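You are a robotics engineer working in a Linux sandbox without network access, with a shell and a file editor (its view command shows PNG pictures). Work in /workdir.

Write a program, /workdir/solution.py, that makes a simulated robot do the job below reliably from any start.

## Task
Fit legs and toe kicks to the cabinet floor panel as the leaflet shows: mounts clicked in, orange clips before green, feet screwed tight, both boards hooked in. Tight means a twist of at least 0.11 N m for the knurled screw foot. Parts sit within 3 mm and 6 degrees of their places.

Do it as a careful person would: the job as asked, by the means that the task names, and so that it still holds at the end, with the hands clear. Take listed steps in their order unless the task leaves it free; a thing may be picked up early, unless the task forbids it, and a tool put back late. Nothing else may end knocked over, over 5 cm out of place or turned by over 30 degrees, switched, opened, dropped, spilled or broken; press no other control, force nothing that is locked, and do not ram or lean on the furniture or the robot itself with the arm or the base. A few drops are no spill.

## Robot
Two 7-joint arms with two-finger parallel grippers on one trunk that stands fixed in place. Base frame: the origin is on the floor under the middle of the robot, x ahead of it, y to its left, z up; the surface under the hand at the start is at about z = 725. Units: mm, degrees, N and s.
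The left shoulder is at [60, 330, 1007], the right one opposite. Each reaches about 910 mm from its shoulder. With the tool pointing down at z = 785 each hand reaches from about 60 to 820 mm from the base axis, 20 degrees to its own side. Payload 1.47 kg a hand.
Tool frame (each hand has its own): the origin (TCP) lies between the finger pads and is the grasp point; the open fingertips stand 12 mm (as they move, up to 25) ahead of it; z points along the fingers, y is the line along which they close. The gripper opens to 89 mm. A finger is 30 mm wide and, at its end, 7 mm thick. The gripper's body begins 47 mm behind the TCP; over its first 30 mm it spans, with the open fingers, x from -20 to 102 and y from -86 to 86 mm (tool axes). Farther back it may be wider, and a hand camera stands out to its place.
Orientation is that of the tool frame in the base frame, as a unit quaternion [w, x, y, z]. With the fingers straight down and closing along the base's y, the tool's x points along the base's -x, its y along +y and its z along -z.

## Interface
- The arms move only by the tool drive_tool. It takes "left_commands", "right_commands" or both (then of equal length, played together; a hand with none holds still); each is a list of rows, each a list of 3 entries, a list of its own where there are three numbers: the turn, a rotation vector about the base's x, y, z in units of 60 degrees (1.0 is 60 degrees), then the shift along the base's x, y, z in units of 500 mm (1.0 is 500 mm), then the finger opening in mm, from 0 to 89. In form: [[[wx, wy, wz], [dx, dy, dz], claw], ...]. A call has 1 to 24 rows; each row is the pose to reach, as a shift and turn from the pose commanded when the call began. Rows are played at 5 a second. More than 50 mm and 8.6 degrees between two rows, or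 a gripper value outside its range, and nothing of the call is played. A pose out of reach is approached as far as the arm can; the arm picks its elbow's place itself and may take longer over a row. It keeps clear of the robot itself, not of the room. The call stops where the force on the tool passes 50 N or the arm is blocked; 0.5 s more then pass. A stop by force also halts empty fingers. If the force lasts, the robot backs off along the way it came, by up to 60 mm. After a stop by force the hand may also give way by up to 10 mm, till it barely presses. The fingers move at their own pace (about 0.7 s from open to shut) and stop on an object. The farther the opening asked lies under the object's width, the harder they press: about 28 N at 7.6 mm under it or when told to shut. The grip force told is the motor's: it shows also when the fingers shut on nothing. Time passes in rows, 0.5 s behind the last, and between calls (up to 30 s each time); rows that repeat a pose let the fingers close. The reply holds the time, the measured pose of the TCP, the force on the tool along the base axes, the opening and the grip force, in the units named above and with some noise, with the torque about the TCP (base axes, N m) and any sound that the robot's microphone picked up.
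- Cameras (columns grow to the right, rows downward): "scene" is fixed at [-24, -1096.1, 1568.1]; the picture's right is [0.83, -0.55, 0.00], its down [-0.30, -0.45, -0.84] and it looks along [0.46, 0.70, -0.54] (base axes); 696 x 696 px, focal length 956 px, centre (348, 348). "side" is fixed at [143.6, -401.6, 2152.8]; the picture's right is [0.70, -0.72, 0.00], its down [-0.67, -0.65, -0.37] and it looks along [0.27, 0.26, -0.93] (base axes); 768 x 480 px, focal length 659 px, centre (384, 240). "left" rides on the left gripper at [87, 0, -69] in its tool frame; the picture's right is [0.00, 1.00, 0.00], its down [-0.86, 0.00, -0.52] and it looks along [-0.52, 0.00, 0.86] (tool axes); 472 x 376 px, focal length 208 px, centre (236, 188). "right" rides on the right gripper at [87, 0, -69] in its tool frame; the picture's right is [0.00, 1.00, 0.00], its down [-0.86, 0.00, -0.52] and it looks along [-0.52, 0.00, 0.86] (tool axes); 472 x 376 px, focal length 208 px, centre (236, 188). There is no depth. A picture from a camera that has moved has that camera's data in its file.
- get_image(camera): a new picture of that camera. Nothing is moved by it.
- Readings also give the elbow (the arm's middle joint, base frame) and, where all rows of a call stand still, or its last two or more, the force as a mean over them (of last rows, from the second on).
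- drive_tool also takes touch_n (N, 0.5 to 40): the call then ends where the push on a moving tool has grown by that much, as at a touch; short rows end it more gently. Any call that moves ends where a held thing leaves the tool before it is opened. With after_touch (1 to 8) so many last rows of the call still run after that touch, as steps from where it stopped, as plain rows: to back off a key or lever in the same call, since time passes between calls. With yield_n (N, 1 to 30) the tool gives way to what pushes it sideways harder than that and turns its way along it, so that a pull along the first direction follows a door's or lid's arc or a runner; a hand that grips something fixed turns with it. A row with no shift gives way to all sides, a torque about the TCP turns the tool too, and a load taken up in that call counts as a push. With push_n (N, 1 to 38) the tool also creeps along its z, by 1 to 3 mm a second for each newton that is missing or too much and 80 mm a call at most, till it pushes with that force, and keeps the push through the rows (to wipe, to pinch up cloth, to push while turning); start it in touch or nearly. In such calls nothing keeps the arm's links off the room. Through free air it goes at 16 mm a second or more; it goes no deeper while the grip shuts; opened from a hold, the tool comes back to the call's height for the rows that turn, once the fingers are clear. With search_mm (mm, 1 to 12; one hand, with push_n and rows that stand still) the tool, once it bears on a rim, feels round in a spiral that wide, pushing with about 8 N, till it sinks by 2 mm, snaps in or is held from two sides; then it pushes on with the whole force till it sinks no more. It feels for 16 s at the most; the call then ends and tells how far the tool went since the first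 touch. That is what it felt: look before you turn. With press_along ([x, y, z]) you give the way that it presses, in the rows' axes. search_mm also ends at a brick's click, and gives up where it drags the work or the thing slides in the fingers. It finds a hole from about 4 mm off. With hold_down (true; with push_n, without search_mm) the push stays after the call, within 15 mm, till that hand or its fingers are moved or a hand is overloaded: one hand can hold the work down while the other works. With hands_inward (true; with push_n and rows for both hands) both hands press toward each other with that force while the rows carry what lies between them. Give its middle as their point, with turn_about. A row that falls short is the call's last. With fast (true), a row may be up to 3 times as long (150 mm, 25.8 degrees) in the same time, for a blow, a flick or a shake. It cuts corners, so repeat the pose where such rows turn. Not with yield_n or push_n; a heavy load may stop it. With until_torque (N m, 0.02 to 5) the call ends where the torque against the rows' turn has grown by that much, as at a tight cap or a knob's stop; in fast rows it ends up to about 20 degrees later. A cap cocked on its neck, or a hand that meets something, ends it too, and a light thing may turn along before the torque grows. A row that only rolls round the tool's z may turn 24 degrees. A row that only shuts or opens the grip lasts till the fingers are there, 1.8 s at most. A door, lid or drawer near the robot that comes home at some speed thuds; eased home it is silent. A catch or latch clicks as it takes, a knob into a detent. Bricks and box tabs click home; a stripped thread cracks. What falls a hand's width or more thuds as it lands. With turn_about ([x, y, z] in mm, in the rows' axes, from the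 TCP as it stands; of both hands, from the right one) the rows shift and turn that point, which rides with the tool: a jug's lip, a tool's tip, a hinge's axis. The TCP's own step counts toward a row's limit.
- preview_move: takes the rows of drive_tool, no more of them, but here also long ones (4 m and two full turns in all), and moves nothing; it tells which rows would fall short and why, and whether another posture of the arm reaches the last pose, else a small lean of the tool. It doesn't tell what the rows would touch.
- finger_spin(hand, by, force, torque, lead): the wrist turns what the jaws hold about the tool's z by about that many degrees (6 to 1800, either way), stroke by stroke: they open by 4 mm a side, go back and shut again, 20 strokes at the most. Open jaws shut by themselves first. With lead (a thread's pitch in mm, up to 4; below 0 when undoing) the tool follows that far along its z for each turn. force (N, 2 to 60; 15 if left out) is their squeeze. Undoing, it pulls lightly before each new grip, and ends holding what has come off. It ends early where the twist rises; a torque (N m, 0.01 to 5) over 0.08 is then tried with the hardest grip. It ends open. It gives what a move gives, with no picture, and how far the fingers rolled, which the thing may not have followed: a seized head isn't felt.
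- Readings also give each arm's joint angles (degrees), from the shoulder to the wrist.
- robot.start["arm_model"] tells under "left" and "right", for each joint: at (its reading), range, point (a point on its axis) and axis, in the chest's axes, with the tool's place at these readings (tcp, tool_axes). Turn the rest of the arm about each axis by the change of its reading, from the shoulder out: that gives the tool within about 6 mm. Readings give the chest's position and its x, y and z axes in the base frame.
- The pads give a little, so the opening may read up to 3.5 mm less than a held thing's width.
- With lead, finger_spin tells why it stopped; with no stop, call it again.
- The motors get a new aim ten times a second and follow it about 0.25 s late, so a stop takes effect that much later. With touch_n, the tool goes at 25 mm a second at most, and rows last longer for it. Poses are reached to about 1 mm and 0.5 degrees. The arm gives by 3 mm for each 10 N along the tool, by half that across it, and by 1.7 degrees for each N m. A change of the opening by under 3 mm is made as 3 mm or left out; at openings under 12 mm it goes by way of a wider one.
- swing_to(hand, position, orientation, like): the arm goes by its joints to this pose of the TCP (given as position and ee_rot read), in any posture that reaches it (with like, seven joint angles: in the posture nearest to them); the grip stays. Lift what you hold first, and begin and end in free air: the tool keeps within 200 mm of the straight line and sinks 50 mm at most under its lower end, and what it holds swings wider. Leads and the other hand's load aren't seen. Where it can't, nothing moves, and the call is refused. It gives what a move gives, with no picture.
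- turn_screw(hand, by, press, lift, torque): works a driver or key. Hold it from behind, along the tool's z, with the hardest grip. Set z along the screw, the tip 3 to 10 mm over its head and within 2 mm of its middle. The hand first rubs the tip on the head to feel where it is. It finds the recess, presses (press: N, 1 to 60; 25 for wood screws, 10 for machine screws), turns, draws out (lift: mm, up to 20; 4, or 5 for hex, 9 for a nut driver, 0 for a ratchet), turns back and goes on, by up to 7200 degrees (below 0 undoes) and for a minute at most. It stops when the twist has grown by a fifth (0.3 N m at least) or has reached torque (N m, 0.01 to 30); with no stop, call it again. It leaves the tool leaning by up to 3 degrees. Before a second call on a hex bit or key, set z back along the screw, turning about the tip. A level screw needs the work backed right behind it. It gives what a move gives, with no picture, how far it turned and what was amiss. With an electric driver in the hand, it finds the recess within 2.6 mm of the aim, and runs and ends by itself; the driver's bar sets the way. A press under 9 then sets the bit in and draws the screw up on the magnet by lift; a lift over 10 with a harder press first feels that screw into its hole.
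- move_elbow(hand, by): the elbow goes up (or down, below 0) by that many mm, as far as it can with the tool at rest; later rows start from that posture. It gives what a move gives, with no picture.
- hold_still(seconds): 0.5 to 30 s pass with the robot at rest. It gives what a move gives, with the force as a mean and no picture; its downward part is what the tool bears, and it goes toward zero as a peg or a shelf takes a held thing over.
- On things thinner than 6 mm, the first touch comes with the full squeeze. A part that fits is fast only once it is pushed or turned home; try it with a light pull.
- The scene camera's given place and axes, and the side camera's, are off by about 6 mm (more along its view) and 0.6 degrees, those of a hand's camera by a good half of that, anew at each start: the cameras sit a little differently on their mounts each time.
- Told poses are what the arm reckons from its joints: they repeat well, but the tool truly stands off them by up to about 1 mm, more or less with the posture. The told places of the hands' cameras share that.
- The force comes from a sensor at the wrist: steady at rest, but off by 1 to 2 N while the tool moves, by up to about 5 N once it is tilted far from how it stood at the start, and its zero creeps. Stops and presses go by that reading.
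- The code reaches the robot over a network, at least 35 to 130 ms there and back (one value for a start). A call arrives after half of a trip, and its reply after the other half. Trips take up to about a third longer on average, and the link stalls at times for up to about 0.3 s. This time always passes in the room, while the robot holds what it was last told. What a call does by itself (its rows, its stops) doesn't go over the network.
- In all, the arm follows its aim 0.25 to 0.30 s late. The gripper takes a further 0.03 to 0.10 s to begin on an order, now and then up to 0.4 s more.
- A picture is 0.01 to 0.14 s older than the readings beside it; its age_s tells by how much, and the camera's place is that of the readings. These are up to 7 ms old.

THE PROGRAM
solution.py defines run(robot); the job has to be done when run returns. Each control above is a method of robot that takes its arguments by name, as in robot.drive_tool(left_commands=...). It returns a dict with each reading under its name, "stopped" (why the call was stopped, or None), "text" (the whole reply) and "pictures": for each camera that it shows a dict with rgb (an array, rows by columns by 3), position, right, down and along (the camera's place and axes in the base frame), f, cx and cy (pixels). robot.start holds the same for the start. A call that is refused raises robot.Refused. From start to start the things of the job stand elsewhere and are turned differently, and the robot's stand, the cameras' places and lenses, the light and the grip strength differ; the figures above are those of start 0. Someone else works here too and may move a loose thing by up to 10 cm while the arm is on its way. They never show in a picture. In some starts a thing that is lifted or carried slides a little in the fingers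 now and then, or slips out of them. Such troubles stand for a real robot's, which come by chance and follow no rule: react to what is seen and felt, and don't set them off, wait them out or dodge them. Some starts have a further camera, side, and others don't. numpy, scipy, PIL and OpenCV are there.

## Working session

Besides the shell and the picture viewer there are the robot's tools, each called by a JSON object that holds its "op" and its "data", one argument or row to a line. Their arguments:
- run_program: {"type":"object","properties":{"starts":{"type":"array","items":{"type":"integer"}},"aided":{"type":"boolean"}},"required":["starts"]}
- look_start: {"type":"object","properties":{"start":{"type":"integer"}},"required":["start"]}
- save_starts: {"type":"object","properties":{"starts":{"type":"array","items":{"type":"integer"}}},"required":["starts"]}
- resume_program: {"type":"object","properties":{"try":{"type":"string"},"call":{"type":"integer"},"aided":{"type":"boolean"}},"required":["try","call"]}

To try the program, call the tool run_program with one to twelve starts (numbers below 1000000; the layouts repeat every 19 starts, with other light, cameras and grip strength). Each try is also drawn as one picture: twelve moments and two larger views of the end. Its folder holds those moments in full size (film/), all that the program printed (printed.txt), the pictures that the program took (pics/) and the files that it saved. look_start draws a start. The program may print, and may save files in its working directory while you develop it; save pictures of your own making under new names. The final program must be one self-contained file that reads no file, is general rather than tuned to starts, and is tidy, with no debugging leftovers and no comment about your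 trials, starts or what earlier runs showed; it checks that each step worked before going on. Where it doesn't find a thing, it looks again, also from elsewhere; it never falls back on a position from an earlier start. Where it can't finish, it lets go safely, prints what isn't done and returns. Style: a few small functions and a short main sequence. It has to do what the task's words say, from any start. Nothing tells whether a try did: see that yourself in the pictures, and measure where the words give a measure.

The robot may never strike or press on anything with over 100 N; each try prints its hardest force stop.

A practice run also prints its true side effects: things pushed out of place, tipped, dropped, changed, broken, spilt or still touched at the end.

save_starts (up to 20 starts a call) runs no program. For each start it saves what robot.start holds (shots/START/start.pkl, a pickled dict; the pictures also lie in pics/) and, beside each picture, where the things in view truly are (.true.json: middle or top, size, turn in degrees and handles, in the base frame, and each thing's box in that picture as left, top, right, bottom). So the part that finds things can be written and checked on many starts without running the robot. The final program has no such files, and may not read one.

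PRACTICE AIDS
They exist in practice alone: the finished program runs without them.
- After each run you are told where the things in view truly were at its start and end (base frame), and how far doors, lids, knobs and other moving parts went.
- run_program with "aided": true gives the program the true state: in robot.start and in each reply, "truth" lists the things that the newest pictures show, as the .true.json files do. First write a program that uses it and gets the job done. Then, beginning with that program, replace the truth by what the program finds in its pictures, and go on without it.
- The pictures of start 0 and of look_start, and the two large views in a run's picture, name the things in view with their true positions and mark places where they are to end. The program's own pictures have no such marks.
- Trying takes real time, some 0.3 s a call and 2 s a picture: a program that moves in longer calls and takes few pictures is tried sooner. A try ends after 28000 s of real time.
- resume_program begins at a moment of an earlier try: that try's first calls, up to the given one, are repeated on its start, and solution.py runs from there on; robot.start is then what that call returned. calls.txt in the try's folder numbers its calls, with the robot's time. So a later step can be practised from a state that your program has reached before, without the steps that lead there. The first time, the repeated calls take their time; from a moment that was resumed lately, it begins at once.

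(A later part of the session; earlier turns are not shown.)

```bash
cd /workdir && cat src/f_bench.py src/g_plan.py
```

```text
# ---------------------------------------------------------------- the bench

class Bench:
    """Both hands, and all that is known to stand on the bench."""

    def __init__(self, robot):
        self.robot, self.hands = robot, [Hand(robot, 'left'), Hand(robot, 'right')]
        self.active, self.panel, self.fixtures, self.loose = self.hands[0], None, [], []
        self.filled = {}  # for each filled slot, its part's pose on the panel

    @property
    def work(self):
        return [self.panel, *(Body(slot.kind, self.panel.pose @ pose) for slot, pose in self.filled.items())]

    @property
    def bodies(self):
        return [*self.work, *self.fixtures, *self.loose]

    @property
    def ceiling(self):
        """The height above which only the leaflet is in the way."""
        return max(TABLE + 105, *(body.skin(50)[:, 2].max() for body in self.work + self.loose)) + 22

    def use(self, hand):
        self.active = hand
        for other in without(self.hands, hand):
            other.park()

    def missing(self, kind):
        wanted = [slot for slot in SLOTS if slot.kind == kind and slot not in self.filled]
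        return len(wanted) - sum(body.kind == kind for body in self.loose)


def views_from(bench, hand, stations, height=TABLE + 255):
    """Pictures from high stations (x, y, yaw, tilt); one out of reach is shifted toward the shoulder, or from it."""
    bench.use(hand)
    views = []
    for x, y, yaw, tilt in stations:
        inward, shares = hand.shoulder[:2] - [x, y], sorted(np.arange(-20, 20) / 50, key=abs)
        poses = [at(*share * inward + [x, y], height) @ tool(yaw, tilt) for share in shares]
        for pose in list(filter(hand.reaches, poses))[::4]:
            if hand.can_follow(hand.between(hand.aim, pose)[-24:]):
                hand.glide(pose)
                views.append(hand.look())
                break
    return views


def find_panel(bench):
    views = []
    for x, y, tilt in (520, 130, 20), (620, 260, 30), (420, 260, 10):
        for hand, sign in zip(bench.hands, (1, -1)):
            views += views_from(bench, hand, [(x, sign * y, 0, tilt)])
        for panel in find(Body('panel', at(z=TABLE)), 1, views, [], (620, 0), (220, 350), (-40, 40), least=.15):
            return panel, views
    raise Mishap('the panel was not found')


def calibrate(bench, views):
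    """Finds, from pictures of the bare panel, its place and how each hand's camera sits and tints."""
    panel, nudge = bench.panel, lambda x: rigid(x[:3], x[3:])

    def error(x, hand):
        return nudge(x[6 * bench.hands.index(hand):][:6])

    def moved(x):
        return panel.pose @ nudge(x[12:]) @ inv(panel.pose)
    x = adjust(sightings(rim(panel), views, [panel]), lambda x, view: inv(view.camera @ error(x, view.hand)) @ moved(x),
               [4, 4, 4, .4, .4, .4] * 2 + [10, 10, 0, 0, 0, 3], (8, 8, 6, 4, 3, 2, 2))
    panel.pose = moved(x) @ panel.pose
    for hand in bench.hands:
        own, points = [view for view in views if view.hand is hand], face(panel)
        light = np.vstack([view.light_at(points[None])[0, view.sees(points)] for view in own])
        hand.camera, hand.cast = hand.camera @ error(x, hand), np.median(light / light[:, 1:2], 0) / [1.2, 1, .78]
        for view in own:
            view.camera, view.grey = view.camera @ error(x, hand), view.grey * hand.cast
    log('calibrate', x.round(2), panel.pose[:3, 3].round(1), [hand.cast.round(2) for hand in bench.hands])  #dbg


def tour(bench, stations):
    """Pictures by each hand over its own half of the bench; the stations count from the panel, for the left half."""
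    x0, y0 = bench.panel.pose[:2, 3]
    return [view for hand, sign in zip(bench.hands, (1, -1)) for view in
            views_from(bench, hand, [(x0 + x, y0 + sign * y, sign * yaw, tilt) for x, y, yaw, tilt in stations])]


TOURS = [
    [(-190, 400, 0, 15), (-60, 400, 0, 20), (70, 400, 0, 30), (70, 150, 0, 30), (-60, 150, 0, 20), (-190, 150, 0, 15)],
    [(-150, 480, 0, 15), (40, 480, 0, 35), (40, 290, 0, 35), (-150, 290, 0, 15), (-150, 40, 0, 15), (40, 40, 0, 35)],
    [(-120, 330, 90, 10), (30, 330, 70, 20), (30, 220, -70, 20), (-120, 220, -90, 10)],
]


def find_parts(bench, views):
    centre = bench.panel.pose[:2, 3] + [50, -20]
    for kind in KINDS:
        if bench.missing(kind):
            bench.loose += find(Body(kind, at(z=TABLE)), bench.missing(kind), views, bench.bodies, centre, (290, 530))


def find_fixtures(bench, views):
    (x, y), leaning = bench.panel.pose[:2, 3], Body('leaflet', rigid((0, 0, TABLE), (0, 30, 0)))
    leaflet = next(candidates(leaning, views, [], (x + 230, y), (130, 200), 1, (-20, 20)))
    stands = find(Body('stand', at(z=TABLE)), 2, views, bench.bodies, (x, y), (150, 500), least=.55)
    boards = [body.pose for body in bench.loose if 'board' in body.kind]
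    stands += [Body('stand', raised(pose, TABLE - pose[2, 3])) for pose in boards]
    return [refined(leaflet, views, bench.loose), *stands, Body('next bay', at(x, y + 505, TABLE))]


def find_more(bench, views):
    """Takes further pictures while parts are missing."""
    for stations in TOURS[1:]:
        if any(map(bench.missing, KINDS)):
            views += tour(bench, stations)
            find_parts(bench, views)
    log_bench(bench)  #dbg


def survey(bench):
    """Finds the panel and everything round it."""
    for hand in bench.hands:
        hand.park()
    bench.panel, views = find_panel(bench)
    views += tour(bench, [(-40, 20, 50, 20), (-60, 20, -120, 0)]) + tour(bench, TOURS[0])
    save(views, 'survey')  #dbg
    calibrate(bench, views)
    find_parts(bench, views)
    bench.fixtures = find_fixtures(bench, views)
    find_more(bench, views)


def views_of_place(bench, place):
    """Pictures from all round a place on the bench."""
    hand = min(bench.hands, key=lambda hand: norm(hand.shoulder[:2] - place))
    stations = [(*place + beside, 0, 25) for beside in ((-150, -80), (-20, -80), (-80, 0), (-20, 80), (-150, 80))]
    return views_from(bench, hand, stations, bench.ceiling + 55)


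def find_stray(bench, kind, place):
    """Looks for a part that has come down anyhow near this place. One that has dropped into a slot counts as fitted."""
    views, bodies = views_of_place(bench, place), bench.bodies
    if not views:
        return
    seats = {slot: bench.panel.pose @ slot.seat for slot in SLOTS if slot.kind == kind and slot not in bench.filled}
    near = [pose for pose in seats.values() if norm(pose[:2, 3] - place) < 100]
    part, score = best_fit(kind, near + stray_candidates(kind, views, bodies, place, 30), views, bodies)
    end_for_end = at(*part.shape.middles[0]) @ rigid(turn=(180, 0, 0)) @ at(*-part.shape.middles[0])
    part, score = best_fit(kind, [part.pose, part.pose @ end_for_end], views, bodies)
    save(views, 'stray', kind=kind, place=place, bodies=[(b.kind, b.pose) for b in bodies], found=part.pose)  #dbg
    log('STRAY', kind, place.round(), brief(part.pose), part.middle.round(), round(score, 2))  #dbg
    if score < .55:
        return
    if lean(part.pose) < 4:
        part.pose = at(*part.pose[:3, 3], heading(part.pose[:3, 0]))
        for slot, seat in seats.items():
            if kind != 'mount' and norm((part.pose - seat)[:3, 3]) < 3:
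                bench.filled[slot] = slot.seat
                return
    bench.loose.append(part)


def find_panel_again(bench, views):
    near = candidates(Body('panel', at(z=TABLE)), views, [], bench.panel.pose[:2, 3], (120, 120), 1, (-45, 45))
    trials = [refined(panel, views, [], (8, 6, 4, 3, 2, 2)) for panel in (bench.panel, *near)]
    bench.panel.pose = max(trials, key=lambda panel: np.nansum(evidence(panel, views, [])[:2])).pose


def alike(a, b, distance):
    return a.kind == b.kind and apart(a.pose, b.pose) < distance


def resurvey(bench):
    """Finds everything anew. A part that does not stand on the table is sought from where it was last seen outward."""
    views, before, fixtures = tour(bench, TOURS[0]), bench.loose, bench.fixtures
    find_panel_again(bench, views)
    bench.loose, bench.fixtures = [], []
    find_parts(bench, views)
    bench.loose = [new for new in bench.loose if any(alike(new, old, 130) for old in before)]
    bench.fixtures = find_fixtures(bench, views)
    bench.fixtures += [old for old in fixtures
                       if not any(overlap(old, new) or new.kind == old.kind != 'stand' for new in bench.bodies)]
    save(views, 'resurveyall')  #dbg
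    lost = [old for old in before if not any(alike(new, old, 15) for new in bench.loose)]
    for old in lost:
        if bench.missing(old.kind):
            find_stray(bench, old.kind, old.middle[:2])
    find_more(bench, views)
    for old in lost:
        places = bench.panel.pose[:2, 3] + np.mgrid[-130:161:145, -435:436:145].reshape(2, -1).T
        for place in sorted(places, key=lambda place: norm(place - old.middle[:2])):
            if bench.missing(old.kind):
                find_stray(bench, old.kind, place)
    save_state(bench)  #dbg
    assert not any(map(bench.missing, KINDS)), 'LOST ' + str([k for k in KINDS if bench.missing(k)])  #dbg


# ---------------------------------------------------------------- choosing a hand and a grasp

@dataclass(eq=False)
class Grasp:
    """The TCP's pose in a part's frame. Only a firm grasp serves for fitting the part."""
    pose: np.ndarray
    width: float
    tilt: float
    cost: float
    firm: bool

    @property
    def opening(self):
        return int(self.width) + 10


SQUARE, ROUND = range(0, 360, 90), range(0, 360, 15)
CLIP_GRIPS = [((0, 180), 40, (0, 0), (3, 14), 0), ((0, 180), 40, (0, 0), (6, 14), .5),
              ((90, 270), 64.6, (12.3, 0), (3, 14), 1), ((90, 270), 64.6, (12.3, 0), (6, 14), 1.5),
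              ((45, 225), 56.6, (-3, -3), (3, 14), 5), ((135, 315), 56.6, (-3, 3), (3, 14), 5)]
BOARD_GRIPS = [((0, 180), 12, (0, 0), (low, 100), cost) for low, cost in ((45, 0), (60, 1), (76, 2.5))]
GRIPS = {  # for an upright part: the hand's yaws, the width, the middle, the heights where the pads bear, the cost
    'mount': [(SQUARE, 40, (0, 0), (8.5, 30), 0), (range(45, 360, 90), 56.6, (0, 0), (8.5, 30), 5)],
    'leg': [(SQUARE, 30, (0, 0), (34, 60), 0), (SQUARE, 30, (0, 0), (50, 75), .7), (ROUND, 16, (0, 0), (77.5, 95), 3)],
    'foot': [(ROUND, 47, (0, 0), (21, 37), 0)],
    'orange clip': CLIP_GRIPS, 'green clip': CLIP_GRIPS, 'long board': BOARD_GRIPS, 'short board': BOARD_GRIPS,
}
CLIP_PINCHES = [((0, 180), 40, (0, 0, 7)), ((90, 270), 64.6, (12.3, 0, 7))]
PINCHES = {  # for a part that leans: the hand's yaws, the width and the middle
    'mount': [(SQUARE, 50, (0, 0, 8))],
    'leg': [(SQUARE, 30, (0, 0, z)) for z in (20, 40, 60)],
    'foot': [(ROUND, 47, (0, 0, 29))],
    'orange clip': CLIP_PINCHES, 'green clip': CLIP_PINCHES, 'long board': [], 'short board': [],
}
RESTS = {'mount': (0, 101), 'leg': (0, 90), 'foot': (0, 68, 90)}  # the leans at which these parts come to rest


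def grasp_pose(tilt, width, heights):
    """The pose at which the pads reach down to the lower height and bear evenly about the z axis."""
    pad = apply(tool(0, tilt), Shape(box(30, 1, np.array([-22, 0]) + finger_reach(width)), 1000).skin(1))
    lift = heights[0] - pad[:, 2].min()
    return at(-pad[pad[:, 2] + lift < heights[1], 0].mean(), 0, lift) @ tool(0, tilt)


def possible(kind, options):
    shape = KINDS[kind][0]
    return [grasp for grasp in options if not shape.contains(apply(grasp.pose, hand_skin(grasp.opening))).any()]


@cache
def grasps(kind):
    return possible(kind, (Grasp(at(*middle, yaw=yaw) @ grasp_pose(tilt, width, heights), width, tilt,
                                 cost + abs(tilt) / (40 if tilt > 0 else 10), cost < 3)
                           for yaws, width, middle, heights, cost in GRIPS[kind]
                           for yaw, tilt in itertools.product(yaws, range(-20, 61, 10))))


@cache
def pinches(kind):
    return possible(kind, (Grasp(at(*middle, yaw) @ tool(0, tilt) @ at(z=-back), width, tilt, back / 8, False)
                           for yaws, width, middle in PINCHES[kind]
                           for yaw, tilt, back in itertools.product(yaws, range(-180, 180, 10), (4, 10, 16, 21))))


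def strain(hand, pose, opening, lift, reliefs):
    """What it costs to take the hand down to this pose from that much higher; infinite if it cannot be done."""
    slant, tilt = abs(pose[2, 1]), heading([-pose[2, 2], pose[2, 0]])
    if slant > .6 or not -36 < tilt < 82:
        return np.inf
    stretch = max(hand.stretch(pose), hand.stretch(raised(pose, lift)))
    if stretch > 645 or not hand.reaches(pose, 645) or not reliefs[0].clear(pose, hand_skin(opening)):
        return np.inf
    narrow = not reliefs[1].clear(pose, hand_skin(opening))
    return (hand.bearing(pose)[1] / 130) ** 2 + max(0, stretch - 625) / 6 + 2 * narrow + 10 * slant ** 2


def holds(bench, pose, choices, reliefs):
    """The cost of each (hand, grasp) that can hold a part at this pose."""
    lift = bench.ceiling - pose[2, 3]
    costs = {(hand, grasp): strain(hand, pose @ grasp.pose, grasp.opening, lift, reliefs) for hand, grasp in choices}
    return {choice: cost for choice, cost in costs.items() if cost < np.inf}


def reliefs_of(bodies):
    return Relief(bodies, 3), Relief(bodies, 8)


@dataclass(eq=False)
class Move:
    """A part carried to a goal: into its slot, with that turn about the seat, or else onto the table."""
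    cost: float
    hand: Hand
    grasp: Grasp
    part: Body
    goal: np.ndarray
    turn: object = None


def spots(bench, bodies, skin, yaws):
    """Free places on the table, beside the panel, for a part with this skin."""
    relief, (x0, y0) = Relief(bodies, 22), bench.panel.pose[:2, 3]
    poses = [at(x0 + x, y0 + side * y, TABLE, yaw) for x in range(-130, 100, 55) for y in range(215, 400, 45)
             for side in (1, -1) for yaw in yaws]
    return [pose for pose in poses if relief.clear(pose, skin) and apply(pose, skin)[:, 0].min() > x0 - 175]


def pickups(bench, part, bodies):
    choices = itertools.product(bench.hands, (pinches if lean(part.pose) > 1 else grasps)(part.kind))
    costs = holds(bench, part.pose, choices, reliefs_of(without(bodies, part)))
    return {(hand, grasp): cost + grasp.cost for (hand, grasp), cost in costs.items()}


def cheapest(costs, count):
    return dict(sorted(costs.items(), key=lambda item: item[1])[:count])


def set_downs(bench, part, picks, onward=None):
    """Moves of an upright part to the table; with onward (costs by hand and grasp), to where one of these holds it."""
    bodies = without(bench.bodies, part)
    reliefs, moves = reliefs_of(bodies), []
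    for spot in spots(bench, bodies, part.shape.skin(12), range(0, part.shape.period or 360, 45)):
        later = [cost + onward[key] for key, cost in holds(bench, spot, onward, reliefs).items()] if onward else [0]
        if later:
            moves += [Move(4 + picks[choice] + cost + min(later) + apart(spot, part.pose) / 500, *choice, part, spot)
                      for choice, cost in holds(bench, spot, cheapest(picks, 12), reliefs).items()]
    return moves


def rightings(bench, part, picks):
    """Moves that put a leaning part on the table, as nearly upright as one grasp allows."""
    bodies, skin = without(bench.bodies, part), part.shape.skin(6)
    reliefs, moves = reliefs_of(bodies), []
    places = spots(bench, bodies, Shape(drum(25, (0, 1)), 1000).skin(8), [0])
    places.sort(key=lambda spot: apart(spot, part.pose))
    for (hand, grasp), tilt in itertools.product(cheapest(picks, 200), range(-30, 81, 10)):
        attitude = tool(0, tilt) @ inv(grasp.pose)
        attitude = at(*-Body(part.kind, attitude).middle[:2], -apply(attitude, skin)[:, 2].min()) @ attitude
        rest = min(RESTS.get(part.kind, [0]), key=lambda rest: abs(rest - lean(attitude)))
        for place, yaw in itertools.product(places[:12] if abs(rest - lean(attitude)) < 22 else [], (-50, 0, 50)):
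            goal = place @ at(yaw=heading(place[:3, 3] - hand.shoulder) + yaw) @ attitude
            cost = picks[hand, grasp] + strain(hand, goal @ grasp.pose, grasp.opening, 120, reliefs)
            cost += (rest + abs(rest - lean(goal))) / 5 + apart(place, part.pose) / 500
            moves.append(Move(cost, hand, grasp, part, goal))
    return [move for move in moves if move.cost < np.inf]


def removals(bench, part, picks):
    return (rightings if lean(part.pose) > 1 else set_downs)(bench, part, picks)


def fittings(bench, slot, part=None):
    """For each (hand, grasp) that can fill the slot once that part is lifted, its cost and its turn about the seat."""
    choices = [(hand, grasp) for hand in bench.hands for grasp in grasps(slot.kind) if grasp.firm]
    reliefs, found, period = reliefs_of(without(bench.bodies, part)), {}, KINDS[slot.kind][0].period or 30
    for turn in range(0, 360, period):
        for choice, cost in holds(bench, bench.panel.pose @ slot.seat @ at(yaw=turn), choices, reliefs).items():
            found[choice] = min(found.get(choice, (np.inf, 0)), (cost + (choice[1].tilt / 16) ** 2, turn))
    return found


def deliveries(bench, slot, part):
    """The moves that bring this part into the slot, or to where another grasp can."""
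    picks = pickups(bench, part, bench.bodies)
    if lean(part.pose) > 1 or part.kind != slot.kind:
        return removals(bench, part, picks)
    fits, seat = fittings(bench, slot, part), bench.panel.pose @ slot.seat
    moves = [Move(picks[choice] + cost, *choice, part, seat @ at(yaw=turn), turn)
             for choice, (cost, turn) in fits.items() if choice in picks]
    if picks and fits and all(move.cost > 8 for move in moves):
        onward = {(hand, grasp): cost + grasp.cost for (hand, grasp), (cost, _) in fits.items()}
        moves += set_downs(bench, part, picks, cheapest(onward, 24))
    return moves


def clearings(bench, part):
    """Moves that take away a neighbour which keeps the hands from this part."""
    return [move for other in without(bench.loose, part)
            if apart(part.pose, other.pose) < 330 and pickups(bench, part, without(bench.bodies, other))
            for move in removals(bench, other, pickups(bench, other, bench.bodies))
            if apart(move.goal, part.pose) > max(220, apart(other.pose, part.pose) + 60)]


def feasible(bench, move):
    """Asks the robot whether the arm can do the whole move."""
    hand, take, leave = move.hand, move.part.pose @ move.grasp.pose, move.goal @ move.grasp.pose
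    over_take = raised(take, bench.ceiling - move.part.pose[2, 3])
    over_leave = raised(leave, bench.ceiling - move.goal[2, 3])
    bench.use(hand)
    first, second = hand.between(hand.aim, over_take), hand.between(over_take, over_leave)
    return hand.can_follow([*first[:-1:4], over_take, take, over_take, *second[:-1:4], over_leave, leave][-24:])


def plan(bench, slot):
    """The best move toward filling this slot. Parts that have been dropped come first."""
    own = [part for part in bench.loose if part.kind == slot.kind]
    for parts in [part for part in bench.loose if part.astray], own:
        for options in lambda part: deliveries(bench, slot, part), lambda part: clearings(bench, part):
            for move in sorted((move for part in parts for move in options(part)), key=lambda move: move.cost)[:30]:
                if feasible(bench, move):
                    return move
    raise Mishap(f'no {slot.kind} can be reached')


# ---------------------------------------------------------------- choosing a way

def best_of(costs, spread):
    """The parameters, about that far from zero, at which costs(rows of parameters) is least."""
    best, chance = np.zeros(len(spread)), np.random.default_rng(0)
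    for width in np.repeat([1, 1, .5, .3, .2, .1], 3):
        trials = np.vstack([best, best + width * np.array(spread) * chance.normal(size=(20, len(spread)))])
        best = trials[costs(trials).argmin()]
    return best


def route(bench, hand, goal):
    """Poses from above the hand to above goal that clear everything, and the height of the ground under each.
    An empty hand keeps high. A part is carried a finger's width up, over level ground where there is some."""
    shares, tight, wide = np.linspace(0, 1, 71), Relief(bench.bodies, 3), Relief(bench.bodies, 12)
    direct = hand.way(hand.aim, goal, np.clip(1.25 * shares - .125, 0, 1))
    waves = np.sin(np.pi * np.outer(shares, [1, 2, 3]))
    load = apply(direct, hand.held.skin(8) if hand.held else np.zeros((1, 3))).astype('f4')
    points = np.concatenate([apply(direct, hand.skin).astype('f4'), load], 1)
    floor = (TABLE if hand.held else bench.ceiling) - points[..., 2].min(1)

    def bowed(bows):
        poses, shifts = np.tile(direct, (len(bows), 1, 1, 1)), waves @ bows.reshape(-1, 3, 2)
        poses[..., :2, 3] += shifts
        track = poses[..., :2, 1::2] * [100, 1]
        steps = norm(np.diff(track, axis=1, prepend=track[:, :1]), axis=(2, 3))
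        way, lifts = steps.cumsum(1), (wide.under(points, shifts) - points[..., 2]).max(2)
        ends = np.nonzero((way < 20) | (way > way[:, -1:] - 20))
        lifts[ends] = (tight.under(points[ends[1]], shifts[ends]) - points[ends[1], :, 2]).max(1)
        heights = direct[:, 2, 3] + np.maximum(lifts + 12, floor)
        heights[:, 0] = np.maximum(heights[:, 0], hand.aim[2, 3])
        poses[..., 2, 3] = (heights[:, None] - np.abs(way[:, None] - way[..., None])).max(2)
        return poses, steps, wide.under(load, shifts)

    def costs(bows):
        poses, steps, ground = bowed(bows)
        shifts, risk = poses[..., :3, 3] - direct[:, :3, 3], 2 * np.maximum(np.abs(hand.stretch(poses) - 465) - 165, 0)
        if hand.held:
            x, _, z = np.moveaxis(load.min(1) + shifts, -1, 0)
            over_edge = np.maximum(bench.panel.pose[0, 3] - 175 - x, 0)
            risk += ((z - ground.min(2)) / 20) ** 2 + 4 * (np.ptp(ground, axis=2) > 3) + over_edge
        else:
            risk += (shifts[..., 2] - floor) / 30
        return (steps * risk).sum(1) + 3 * norm(np.diff(poses[..., :2, 3], axis=1), axis=2).sum(1)
    poses, _, ground = bowed(best_of(costs, [90, 90, 45, 45, 25, 25])[None])
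    return poses[0], ground[0].max(1)
```

```bash
cd /workdir && cat src/h_act.py; cat src/z_debug.py; cat dev.py; cat s14.py; cat s10.py
```

```text
# ---------------------------------------------------------------- looking closely

def trueness(bench, view):
    """Notes where the work stands now. Returns what is left: the error of this view's height and lean."""
    edges = np.vstack([body.edges for body in bench.work])
    shift = offset(edges, [view], bench.bodies, bench.panel.pose, (5, 5, 1, .3, .3, 2), (8, 6, 4, 3, 2, 2))
    seen, border = shift @ bench.panel.pose, rim(bench.panel)
    border = carried(shift, border[view.sees(border[:, :3], bench.bodies)])
    log('panel', six(inv(bench.panel.pose) @ seen), len(border), len(border) and hits(view, border).mean().round(2))  #dbg
    if len(border) > 30 and hits(view, border).mean() < .6:
        raise Mishap('the panel has been moved')
    bench.panel.pose = at(*seen[:2, 3], TABLE, heading(seen[:3, 0]))
    return seen @ inv(bench.panel.pose)


def pad_frame(hand):
    return at(*apply(hand.pose, np.array([0, 0, 12])), heading(hand.pose[:3, 1]) - 90)


def note_hold(hand, part):
    """Notes how a part that has been gripped, but not yet lifted, sits in the fingers and how it looks there."""
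    view = hand.look()
    shifts = [offset(part.edges, [view], [part], pad_frame(hand), (2, 1, 1, .2, .3, .3), radii)
              for radii in ((3, 2, 2), (7, 4, 3, 2, 2))]
    edges = outline(part, view)
    shift = max(shifts, key=lambda shift: hits(view, carried(shift, edges)).sum())
    pose = (shift if 'board' in part.kind else levelled(view, shift, rim(part)[:, :3].mean(0))) @ part.pose
    hand.held = Body(part.kind, inv(hand.pose) @ pose)
    hand.marks = carried(inv(pose), traced(carried(shift, edges), view))
    save([view], 'hold', part=(part.kind, part.pose), pose=hand.pose)  #dbg
    log('hold', six(inv(pad_frame(hand)) @ pose @ inv(part.pose) @ pad_frame(hand)), len(hand.marks), hits(view, carried(shift, edges)).mean().round(2))  #dbg


def look_holding(hand):
    """Takes a picture, and notes from it how the held part has slid in the fingers."""
    view, frame, part = hand.look(), pad_frame(hand), Body(hand.held.kind, hand.pose @ hand.held.pose)
    save([view], 'held', pose=hand.pose, held=(hand.held.kind, hand.held.pose), marks=hand.marks)  #dbg
    if len(hand.marks) > 20:
        marks = carried(part.pose, hand.marks)
        shift = slide(view, marks, frame, part.skin(20)[:, 2].max() - frame[2, 3] + 18)
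        if not np.allclose(shift, np.eye(4), atol=1e-3):
            shift = offset(carried(shift, marks), [view], [], frame, (.5, .1, 1, 0, 1, 0), (2, 2)) @ shift
            log('SLID', six(inv(frame) @ shift @ frame))  #dbg
        part.pose = shift @ part.pose
    hand.held.pose = inv(hand.pose) @ part.pose
    view.screens.append(part)
    return view


def seated_pose(bench, slot, move, view):
    """The hand's pose with the held part in its seat, from a picture of what takes the part."""
    error = trueness(bench, view)
    part = Body(slot.kind, bench.panel.pose @ slot.seat @ at(yaw=move.turn))
    edges = np.vstack([body.edges for body in bench.work if body.kind == slot.host])
    near = norm(edges[:, :2] - part.pose[:2, 3], axis=1) < norm(part.shape.high[:2]) + 20
    edges = edges[near & (edges[:, 2] > edges[near, 2].max() - 25)]
    view.camera, middle = inv(error) @ view.camera, edges[:, :3].mean(0)
    play = offset(edges, [view], bench.bodies, at(*middle), (.5, .5, 0, 0, 0, .5), (3, 2, 2))
    view.camera = error @ view.camera
    log('host', six(inv(part.pose) @ play @ part.pose))  #dbg
    seated = levelled(view, error @ play, middle) @ part.pose @ inv(move.hand.held.pose)
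    if norm(turn_of(move.hand.held.pose @ move.grasp.pose)) > 4:
        if strain(move.hand, seated, move.grasp.opening, 20, reliefs_of(bench.bodies)) == np.inf:
            raise Mishap(f'the {slot.kind} has turned in the fingers')
    return seated


def sighted(part, view, bodies):
    """A copy of a standing part, moved to where this picture shows it, which may be a finger's width away."""
    trials = [refined(Body(part.kind, at(x, y) @ part.pose), [view], bodies) for x in (0, -7, 7) for y in (0, -7, 7)]
    return max(trials, key=lambda body: np.nansum(evidence(body, [view], bodies)[:2]) + .2 * (body is trials[0]))


def check_around(bench, view, place):
    """Makes sure that the loose things near a place still stand where they were seen."""
    for body in bench.loose:
        if apart(body.pose, place) < 200 and lean(body.pose) < 1:
            others = without(bench.bodies, body)
            now = refined(body, [view], others)
            score = evidence(now, [view], others)
            log('around', body.kind, body.pose[:2, 3].round(), six(inv(body.pose) @ now.pose)[[0, 1, 5]], score.round(2), '*' * int(apart(body.pose, place) < 3))  #dbg
            if score[:2].mean() < .3:
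                raise Mishap(f'a {body.kind} has been moved')


def check_seated(bench, slot, hand):
    """Makes sure that the part just fitted shows in its seat."""
    view = hand.look()
    save([view], 'after', slot=SLOTS.index(slot))  #dbg
    trueness(bench, view)
    *others, part = bench.work
    now = refined(part, [view], others)
    along, across, tint = evidence(now, [view], others)
    log('AFTER', slot.kind, six(inv(part.pose) @ now.pose), np.round([along, across, tint], 2))  #dbg
    if not (along + across + min(tint, .4) > 1.25 and apart(now.pose, part.pose) < 3):
        doubt(bench, slot)
        raise Mishap(f'the {slot.kind} does not show in its seat')


def doubt(bench, slot):
    bench.loose.append(Body(slot.kind, bench.panel.pose @ bench.filled.pop(slot)))


# ---------------------------------------------------------------- handling parts

def rise(bench, hand):
    height = bench.ceiling - apply(hand.aim, hand.skin)[:, 2].min()
    if height > 2:
        hand.glide(raised(hand.aim, height), 20)


def travel(bench, hand, goal):
    """Takes the empty hand to high above goal."""
    bench.use(hand)
    rise(bench, hand)
    hand.follow(route(bench, hand, goal)[0], 42)


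def stages(poses, ground, risen):
    """A route, cut before each step up in the ground that does not follow close on the last."""
    way, cuts, last = norm(np.diff(poses[:, :3, 3], axis=0), axis=1).cumsum(), [], -risen
    for index in np.flatnonzero(np.diff(ground) > 3):
        if last + 70 < way[index] < way[-1] - 15:
            cuts, last = [*cuts, index + 1], way[index]
    log('route', way[-1].round(), cuts, (poses[::7, :3, 3] - [0, 0, TABLE]).round().astype(int).tolist())  #dbg
    return np.split(poses, cuts)


def carry(bench, hand, goal):
    """Takes the held part to just above goal, by a new route whenever it has slid. Returns a picture from there."""
    for _ in range(6):
        skin, (poses, ground) = hand.held.skin(50), route(bench, hand, goal @ inv(hand.held.pose))
        risen = poses[0, 2, 3] - hand.aim[2, 3]
        if risen > 2:
            hand.glide(poses[0], 20)
        for stage in stages(poses, ground, risen):
            hand.follow(stage, 22)
            view = look_holding(hand)
            if np.abs(hand.held.skin(50) - skin).max() > 3:
                break
        else:
            return view
    raise Mishap(f'the {hand.held.kind} keeps sliding')


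def gripping(hand, grasp):
    return abs(hand.read('opening') - grasp.width) < (4 if grasp.firm else 11)


def check_grip(hand, grasp):
    if not gripping(hand, grasp):
        raise Mishap('the part is not in the fingers')


def pick(bench, move):
    hand, part = move.hand, move.part
    hand.opening = move.grasp.opening
    travel(bench, hand, part.pose @ move.grasp.pose)
    for height in np.ptp(part.skin(50)[:, 2]) + 10, 0:
        view = hand.look()
        save([view], 'pick', part=(part.kind, part.pose))  #dbg
        check_around(bench, view, part.pose)
        if lean(part.pose) < 1:
            part.pose = sighted(part, view, without(bench.bodies, part)).pose
        goal = part.pose @ move.grasp.pose
        hand.glide(raised(goal, hand.aim[2, 3] - goal[2, 3]))
        if hand.lower(raised(goal, min(height, hand.aim[2, 3] - goal[2, 3])), 5) > 2.5:
            raise Mishap(f'something lies in the way to a {part.kind}')
    hand.grip(0)
    check_grip(hand, move.grasp)
    log('picked', six(inv(goal) @ hand.pose))  #dbg
    pose = hand.pose @ inv(move.grasp.pose)
    note_hold(hand, Body(part.kind, raised(pose, part.pose[2, 3] - pose[2, 3])))
    bench.loose.remove(part)


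def let_go(bench, hand, opening):
    """Opens the fingers, drops whatever push the arm still has, and rises."""
    hand.held = None
    hand.grip(opening)
    hand.ease()
    rise(bench, hand)


def set_down(bench, move):
    """Tells whether the part is sure to stand where it was meant to."""
    hand = move.hand
    carry(bench, hand, move.goal)
    above = hand.lower(raised(move.goal, -12) @ inv(hand.held.pose), 4) - 12
    log('SETDOWN', round(above, 1), round(lean(move.goal)))  #dbg
    bench.loose.append(Body(move.part.kind, move.goal))
    let_go(bench, hand, move.grasp.opening)
    return abs(above) < 5 and lean(move.part.pose) < 1


def press(hand, force):
    hand.drive([hand.aim] * 12, push_n=force, yield_n=2, press_along=[0, 0, -1])


def sink(bench, slot, move, view):
    """Lowers the part into its seat. Where it meets a rim, it is lifted and aimed anew, a little wider each time."""
    hand = move.hand
    for attempt in range(10):
        beside = .35 * max(0, attempt - 1) ** .5 * np.array([np.cos(2.4 * attempt), np.sin(2.4 * attempt)])
        seated = at(*beside) @ seated_pose(bench, slot, move, view)
        hand.glide(raised(seated, max(hand.aim[2, 3] - seated[2, 3], (slot.rims[0] + 4) * (attempt == 0))), 5)
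        height = hand.lower(raised(seated, -8), 10, 2.6) - 8
        log('PECK', slot.kind, attempt, 'IN' if height < .55 * slot.rims[-1] else 'out', round(height, 1), six(inv(seated) @ raised(hand.pose, -height))[[0, 1, 3, 4, 5]], hand.side, move.grasp.tilt)  #dbg
        check_grip(hand, move.grasp)
        if height < -7:
            raise Mishap(f'nothing bears the {slot.kind}')
        if 3 < height < .55 * slot.rims[-1]:
            press(hand, 8)
        if hand.pose[2, 3] - seated[2, 3] < min(5, .55 * slot.rims[-1]):
            return
        hand.glide(raised(hand.aim, 7), 5)
        view = look_holding(hand)
    raise Mishap(f'the {slot.kind} would not go in')


def centre(bench, slot, move):
    """Draws a board that is hooked in to the middle of its play."""
    hand = move.hand
    x, y = (seated_pose(bench, slot, move, look_holding(hand)) - hand.pose)[:2, 3]
    log('CENTRE', round(x, 2), round(y, 2))  #dbg
    hand.glide(at(x, y, .5) @ hand.aim)


def click(hand):
    for force in 26, 30, 34:
        if 'snap' not in hand.heard:
            press(hand, force)
    if 'snap' not in hand.heard:
        raise Mishap('the mount did not click in')


def insert(bench, slot, move):
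    hand = move.hand
    view = carry(bench, hand, move.goal @ (at(5, -5) if 'board' in slot.kind else at()))
    hand.heard = ''
    sink(bench, slot, move, view)
    if slot.kind == 'mount':
        click(hand)
    if 'board' in slot.kind:
        centre(bench, slot, move)
    bench.filled[slot] = slot.seat
    let_go(bench, hand, move.grasp.opening)
    check_seated(bench, slot, hand)


# ---------------------------------------------------------------- screwing a foot tight

def screwed(angle):
    """How a foot moves as it is turned clockwise by this angle."""
    return at(z=-PITCH * angle / 360, yaw=-angle)


def strokes(bench, foot):
    """The ways to turn a foot at this pose, best first: hand, grasp, its first pose on the foot, and its sweep."""
    reliefs, found = reliefs_of([body for body in bench.bodies if apart(body.pose, foot) > 5]), []
    by_tilt = {grasp.tilt: grasp for grasp in grasps('foot') if grasp.tilt >= 0}
    for hand, grasp in itertools.product(bench.hands, by_tilt.values()):
        facing = heading(foot[:3, 3] - hand.shoulder) - heading((foot @ grasp.pose)[:3, 1]) - 90
        poses = [at(yaw=facing + yaw) @ grasp.pose for yaw in range(120, -121, -8)]
        for fits, run in itertools.groupby(poses, lambda p: strain(hand, foot @ p, grasp.opening, 25, reliefs) < 2):
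            run = list(run)
            if fits and len(run) > 5:
                found.append((hand, grasp, run[0], 8 * len(run) - 8))
    return sorted(found, key=lambda entry: entry[1].tilt * 3 - entry[3])


def reach_foot(bench, slot):
    """Puts a hand round the foot. Returns that hand, its grasp and sweep, and the foot's pose as it is seen."""
    foot = bench.panel.pose @ bench.filled[slot]
    for hand, grasp, first, sweep in strokes(bench, foot):
        bench.use(hand)
        stroke = [foot @ screwed(angle) @ first for angle in np.linspace(0, sweep, 11)]
        if hand.can_follow(hand.between(hand.aim, foot @ first)[::4] + stroke):
            break
    else:
        raise Mishap('no hand can turn the foot')
    log('SWEEP', hand.side, grasp.tilt, sweep, 0)  #dbg
    hand.opening = grasp.opening
    travel(bench, hand, foot @ first)
    foot = trueness(bench, hand.look()) @ bench.panel.pose @ bench.filled[slot]
    hand.glide(raised(foot @ first, hand.aim[2, 3] - (foot @ first)[2, 3]))
    if hand.lower(foot @ first, 5) > 2.5:
        raise Mishap('something lies in the way to the foot')
    return hand, grasp, sweep, foot, first


def turn_foot(hand, grasp, foot, first, angles, twist):
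    """One stroke through these angles, and back with open fingers. Returns its angle, and if that twist ended it."""
    resisted = not hand.drive([foot @ screwed(angle) @ first for angle in angles], until_torque=twist)
    if resisted and 'torque' not in hand.reply['stopped']:
        raise Mishap('the hand was held up at the foot')
    angle = min(range(0, angles[-1] + 1), key=lambda a: norm(turn_of(inv(foot @ screwed(a) @ first) @ hand.pose)))
    hand.grip(grasp.opening)
    back = np.linspace(angle, 0, angle // 16 + 2)[1:]
    hand.move([foot @ at(z=-PITCH * angle / 360, yaw=-a) @ first for a in back], fast=True)
    return angle, resisted


def tighten(bench, slot):
    """Runs the foot down in long strokes, then turns it slowly till it has twice stood the twist."""
    hand, grasp, sweep, foot, first = reach_foot(bench, slot)
    stops, resisted = 0, False
    for _ in range(90):
        hand.grip(0)
        if not gripping(hand, grasp):
            break
        left = int((bench.filled[slot][2, 3] - slot.seat[2, 3] + THREAD) * 360 / PITCH) - 72
        slowly = resisted or left < 16
        angles = range(2, 41, 2) if slowly else range(8, min(sweep, left) + 1, 8)
        angle, resisted = turn_foot(hand, grasp, foot, first, angles, TIGHT if slowly else .25)
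        foot, bench.filled[slot] = (raised(pose, -PITCH * angle / 360) for pose in (foot, bench.filled[slot]))
        stops = stops + 1 if slowly and resisted else 0
        log('STROKE', angle, 2088 - left + angle, slowly, resisted)  #dbg
        if stops >= 2 and left < 400:
            bench.filled[slot] = raised(slot.seat, -THREAD)
            return rise(bench, hand)
        if left < -700:
            break
    doubt(bench, slot)
    raise Mishap('the foot does not get tight')


# ---------------------------------------------------------------- the job

def free(bench, hand):
    """Takes a hand out of whatever it was doing. What it still holds is put on the table."""
    hand.rest()
    if hand.held and hand.read('opening') > 6:
        hand.ease()
        part = look_holding(hand).screens[-1]
        grasp = Grasp(inv(hand.held.pose), hand.read('opening'), 0, 0, False)
        moves = set_downs(bench, part, {(hand, grasp): 0}) or rightings(bench, part, {(hand, grasp): 0})
        if moves:
            return set_down(bench, min(moves, key=lambda move: move.cost))
    if hand.held:
        bench.loose.append(Body(hand.held.kind, hand.pose @ hand.held.pose))
    let_go(bench, hand, max(hand.opening, min(OPEN, int(hand.read('opening')) + 10)))


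def fill(bench, slot):
    """Brings a part into the slot, by way of the table if need be, and makes it fast."""
    move, troubled = None, False
    for _ in range(16):
        try:
            if troubled:
                free(bench, bench.active)
                resurvey(bench)
            troubled = False
            if slot not in bench.filled:
                move = plan(bench, slot)
                log('MOVE', SLOTS.index(slot), move.part.kind, brief(move.part.pose), move.hand.side, move.grasp.tilt, move.grasp.width, move.turn, round(move.cost, 1))  #dbg
                pick(bench, move)
                if move.turn is None:
                    troubled = not set_down(bench, move)
                    continue
                insert(bench, slot, move)
            if slot.kind == 'foot':
                save_state(bench)  #dbg
                tighten(bench, slot)
            save_state(bench)  #dbg
            return
        except (Mishap, bench.robot.Refused) as mishap:
            log('MISHAP', mishap)  #dbg
            print('!', mishap, LOG['n'])  #dbg
            troubled = True
            if move:
                move.grasp.cost += .5
            LOG['mishaps'] = LOG.get('mishaps', 0) + 1  #dbg
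            if LOG['mishaps'] > MISHAPS: raise  #dbg
    raise Mishap(f'a {slot.kind} could not be fitted')


def retire(bench):
    """Lets go safely and takes the hands out of the way."""
    with contextlib.suppress(Mishap, bench.robot.Refused):
        if bench.panel:
            free(bench, bench.active)
        for hand in bench.hands:
            hand.park()


def run(robot):
    bench, done = Bench(robot), 0
    try:
        survey(bench)
        for slot in SLOTS:
            fill(bench, slot)
            done += 1
    except Exception as trouble:
        log(traceback.format_exc())  #dbg
        print(f'Stopped: {trouble}. Not done:', ', '.join(slot.kind for slot in SLOTS[done:]))
    retire(bench)


import pickle, time, traceback, copy
np.set_printoptions(linewidth=250, suppress=True, legacy='1.25')
MISHAPS = 9
LOG = {'n': 0, 't': 0, 'file': None, 'saves': 0, 't0': time.time()}


def log(*words):
    if LOG['file'] is None:
        LOG['file'] = open('log.txt', 'w')
    print(f"{LOG['n']:4d} {LOG['t']:6.1f}", *words, file=LOG['file'], flush=True)


def brief(pose):
    return np.r_[pose[:3, 3], heading(pose[:3, 0]), np.degrees(np.arccos(np.clip(pose[2, 2], -1, 1)))].round(1)


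def six(pose):
    return np.r_[pose[:3, 3], turn_of(pose)].round(2)


def log_call(hand, count, options):
    r = hand.reply
    log('   .', hand.side[0], count, options or '', hand.read('position'), 'F', hand.read('wrist_force'), 'T', hand.read('wrist_torque'), 'o', hand.read('opening'),
        'q', hand.read('joint angles').round().astype(int), (r['stopped'] or '')[:60], r.get('heard') or '', *[k for k in r if 'reach' in k])


def log_bench(bench):
    for b in bench.bodies:
        log('body', b.kind, brief(b.pose), b.middle.round())
    save_state(bench)


def save_state(bench):
    hands = [{k: v for k, v in h.__dict__.items() if k not in ('robot', 'reply', 'held')} | {'held': h.held and (h.held.kind, h.held.pose)} for h in bench.hands]
    pack = lambda bodies: [(b.kind, b.pose) for b in bodies]
    pickle.dump(dict(hands=hands, panel=bench.panel.pose, fixtures=pack(bench.fixtures), loose=pack(bench.loose),
                     filled={SLOTS.index(s): p for s, p in bench.filled.items()}), open(f"state{LOG['n']:04d}.pkl", 'wb'))


def load_state(bench, state):
    for h, d in zip(bench.hands, state['hands']):
        h.__dict__.update(d)
        h.held = d['held'] and Body(*d['held'])
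    bench.panel, bench.filled = Body('panel', state['panel']), {SLOTS[i]: p for i, p in state['filled'].items()}
    bench.fixtures, bench.loose = ([Body(*b) for b in state[k]] for k in ('fixtures', 'loose'))


def save(views, tag, **more):
    rows = [dict(rgb=(255 * (v.light - .002).clip(0) ** (1 / 2.2)).round().astype('u1'), side=v.hand.side, focal=v.focal, centre=v.centre, camera=v.camera, grey=v.grey,
                 screens=[(b.kind, b.pose) for b in v.screens]) for v in views]
    pickle.dump(dict(views=rows, **more), open(f"{tag}{LOG['n']:04d}.pkl", 'wb'))


class Counted:
    def __init__(self, robot):
        self.robot, self.start, self.Refused = robot, robot.start, robot.Refused

    def __getattr__(self, name):
        def call(**arguments):
            reply = getattr(self.robot, name)(**arguments)
            LOG['n'] += 1
            LOG['t'] = reply.get('time_s', LOG['t'])
            if name == 'preview_move' and 'fall short' in reply['text']:
                log('preview', reply['text'][:200].replace('\n', ' '))
            return reply
        return call


def debug_run(robot, main):
    try:
        main(Counted(robot))
    except Exception:
        log(traceback.format_exc())
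        print(traceback.format_exc().splitlines()[-1])
    log('end', 'real', round(time.time() - LOG['t0']), 'cpu', round(time.process_time()))
import glob,time,re,sys
from tools import *
for f in sorted(glob.glob('/workdir/src/*.py')): exec(compile(open(f).read(),f,'exec'))
def log(*a):
    if VERBOSE[0]: print(*a)
VERBOSE=[0]
def save(*a,**k):pass
def save_state(*a):pass
class FakeRobot:
    start=start(0);Refused=Exception
def bench_of(path):
    b=Bench(FakeRobot);load_state(b,pickle.load(open(path,'rb')));return b
def views_of(path):
    d=pickle.load(open(path,'rb'));out=[]
    for r in d['views']:
        v=View.__new__(View);v.rgb=r['rgb'];v.light=(r['rgb'].astype('f4')/255)**2.2+.002;v.focal,v.centre,v.camera,v.grey=r['focal'],r['centre'],r['camera'],r['grey'];v.screens=[Body(*b) for b in r['screens']];v.side=r['side'];out.append(v)
    return out,d
def overlay(v,items,zoom=True,size=400):
    U=[v.pixels(apply(inv(v.camera),P[:,:3])) for P,c in items]
    if zoom:
        u=U[0] if len(U[0]) else np.array([[0,0],[400,400.]]);c=(u.max(0)+u.min(0))/2;h=max((u.max(0)-u.min(0)).max()/2*1.4,20);k=size/2/h;W=H=size
    else: c=v.centre;k=size/400;W,H=int(v.rgb.shape[1]*k),int(v.rgb.shape[0]*k)
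    A=np.array([[k,0,W/2-k*c[0]],[0,k,H/2-k*c[1]]]);w=cv2.warpAffine((255*(v.rgb/255)**.7).astype('u1'),A,(W,H),flags=cv2.INTER_CUBIC)
    for u,(P,col) in zip(U,items):
        for q in u:
            if np.abs(q).max()<2000: cv2.circle(w,tuple((((q-c)*k+[W/2,H/2])*16).astype(int)),16,col,-1,cv2.LINE_AA,4)
    return w
def survey_of(run):
    V,_=views_of(glob.glob(run+'/survey*.pkl')[0]);b=bench_of(sorted(glob.glob(run+'/state*.pkl'))[0])
    for v in V: v.hand=b.hands[v.side=='right']
    for h in b.hands: h.camera=np.eye(4)
    calibrate(b,V)
    return b,V
from dev import *
b,V=survey_of(sys.argv[1]);ims=[]
body=Body('short board',at(576,-478,729,1));body=refined(body,V,[]);print(brief(body.pose),evidence(body,V,[]))
for v,seen in sightings(rim(body),V,[body]):
    h=hits(v,seen);ims.append(overlay(v,[(seen,(255,0,0)),(seen[h],(0,255,0))],zoom=False,size=380))
mont(ims[:12],cols=4,scale=1)
from dev import *
import collections
tr=collections.defaultdict(list);fa=collections.defaultdict(list)
for run in sorted(glob.glob(sys.argv[1])):
    b,V=survey_of(run);truth=b.loose;fx=b.fixtures
    centre = b.panel.pose[:2, 3] + [50, -20]
    for kind in sys.argv[2:]:
        kind=kind.replace('_',' ');own=[t for t in truth if t.kind==kind]
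        bodies=[b.panel,*[t for t in truth if list(KINDS).index(t.kind)<list(KINDS).index(kind)],*[f for f in fx if f.kind=='next bay']]
        model=Body(kind,at(z=TABLE))
        T=[refined(x,V,bodies) for x in candidates(model,V,bodies,centre,(290,530),len(own)+4)];S=np.nan_to_num([evidence(x,V,bodies).min() for x in T])
        for t in own: tr[kind].append((round(max([s for x,s in zip(T,S) if norm(x.middle-t.middle)<6]+[0]),2),run[5:]))
        fa[kind].append(max([(round(s,2),run[5:],*x.middle[:2].round()) for x,s in zip(T,S) if not any(overlap(x,o) for o in own+bodies)]+[(0,)]))
for k in tr: print(k,'true',sorted(tr[k])[:4],'\n   false',sorted(fa[k])[::-1][:4])
```

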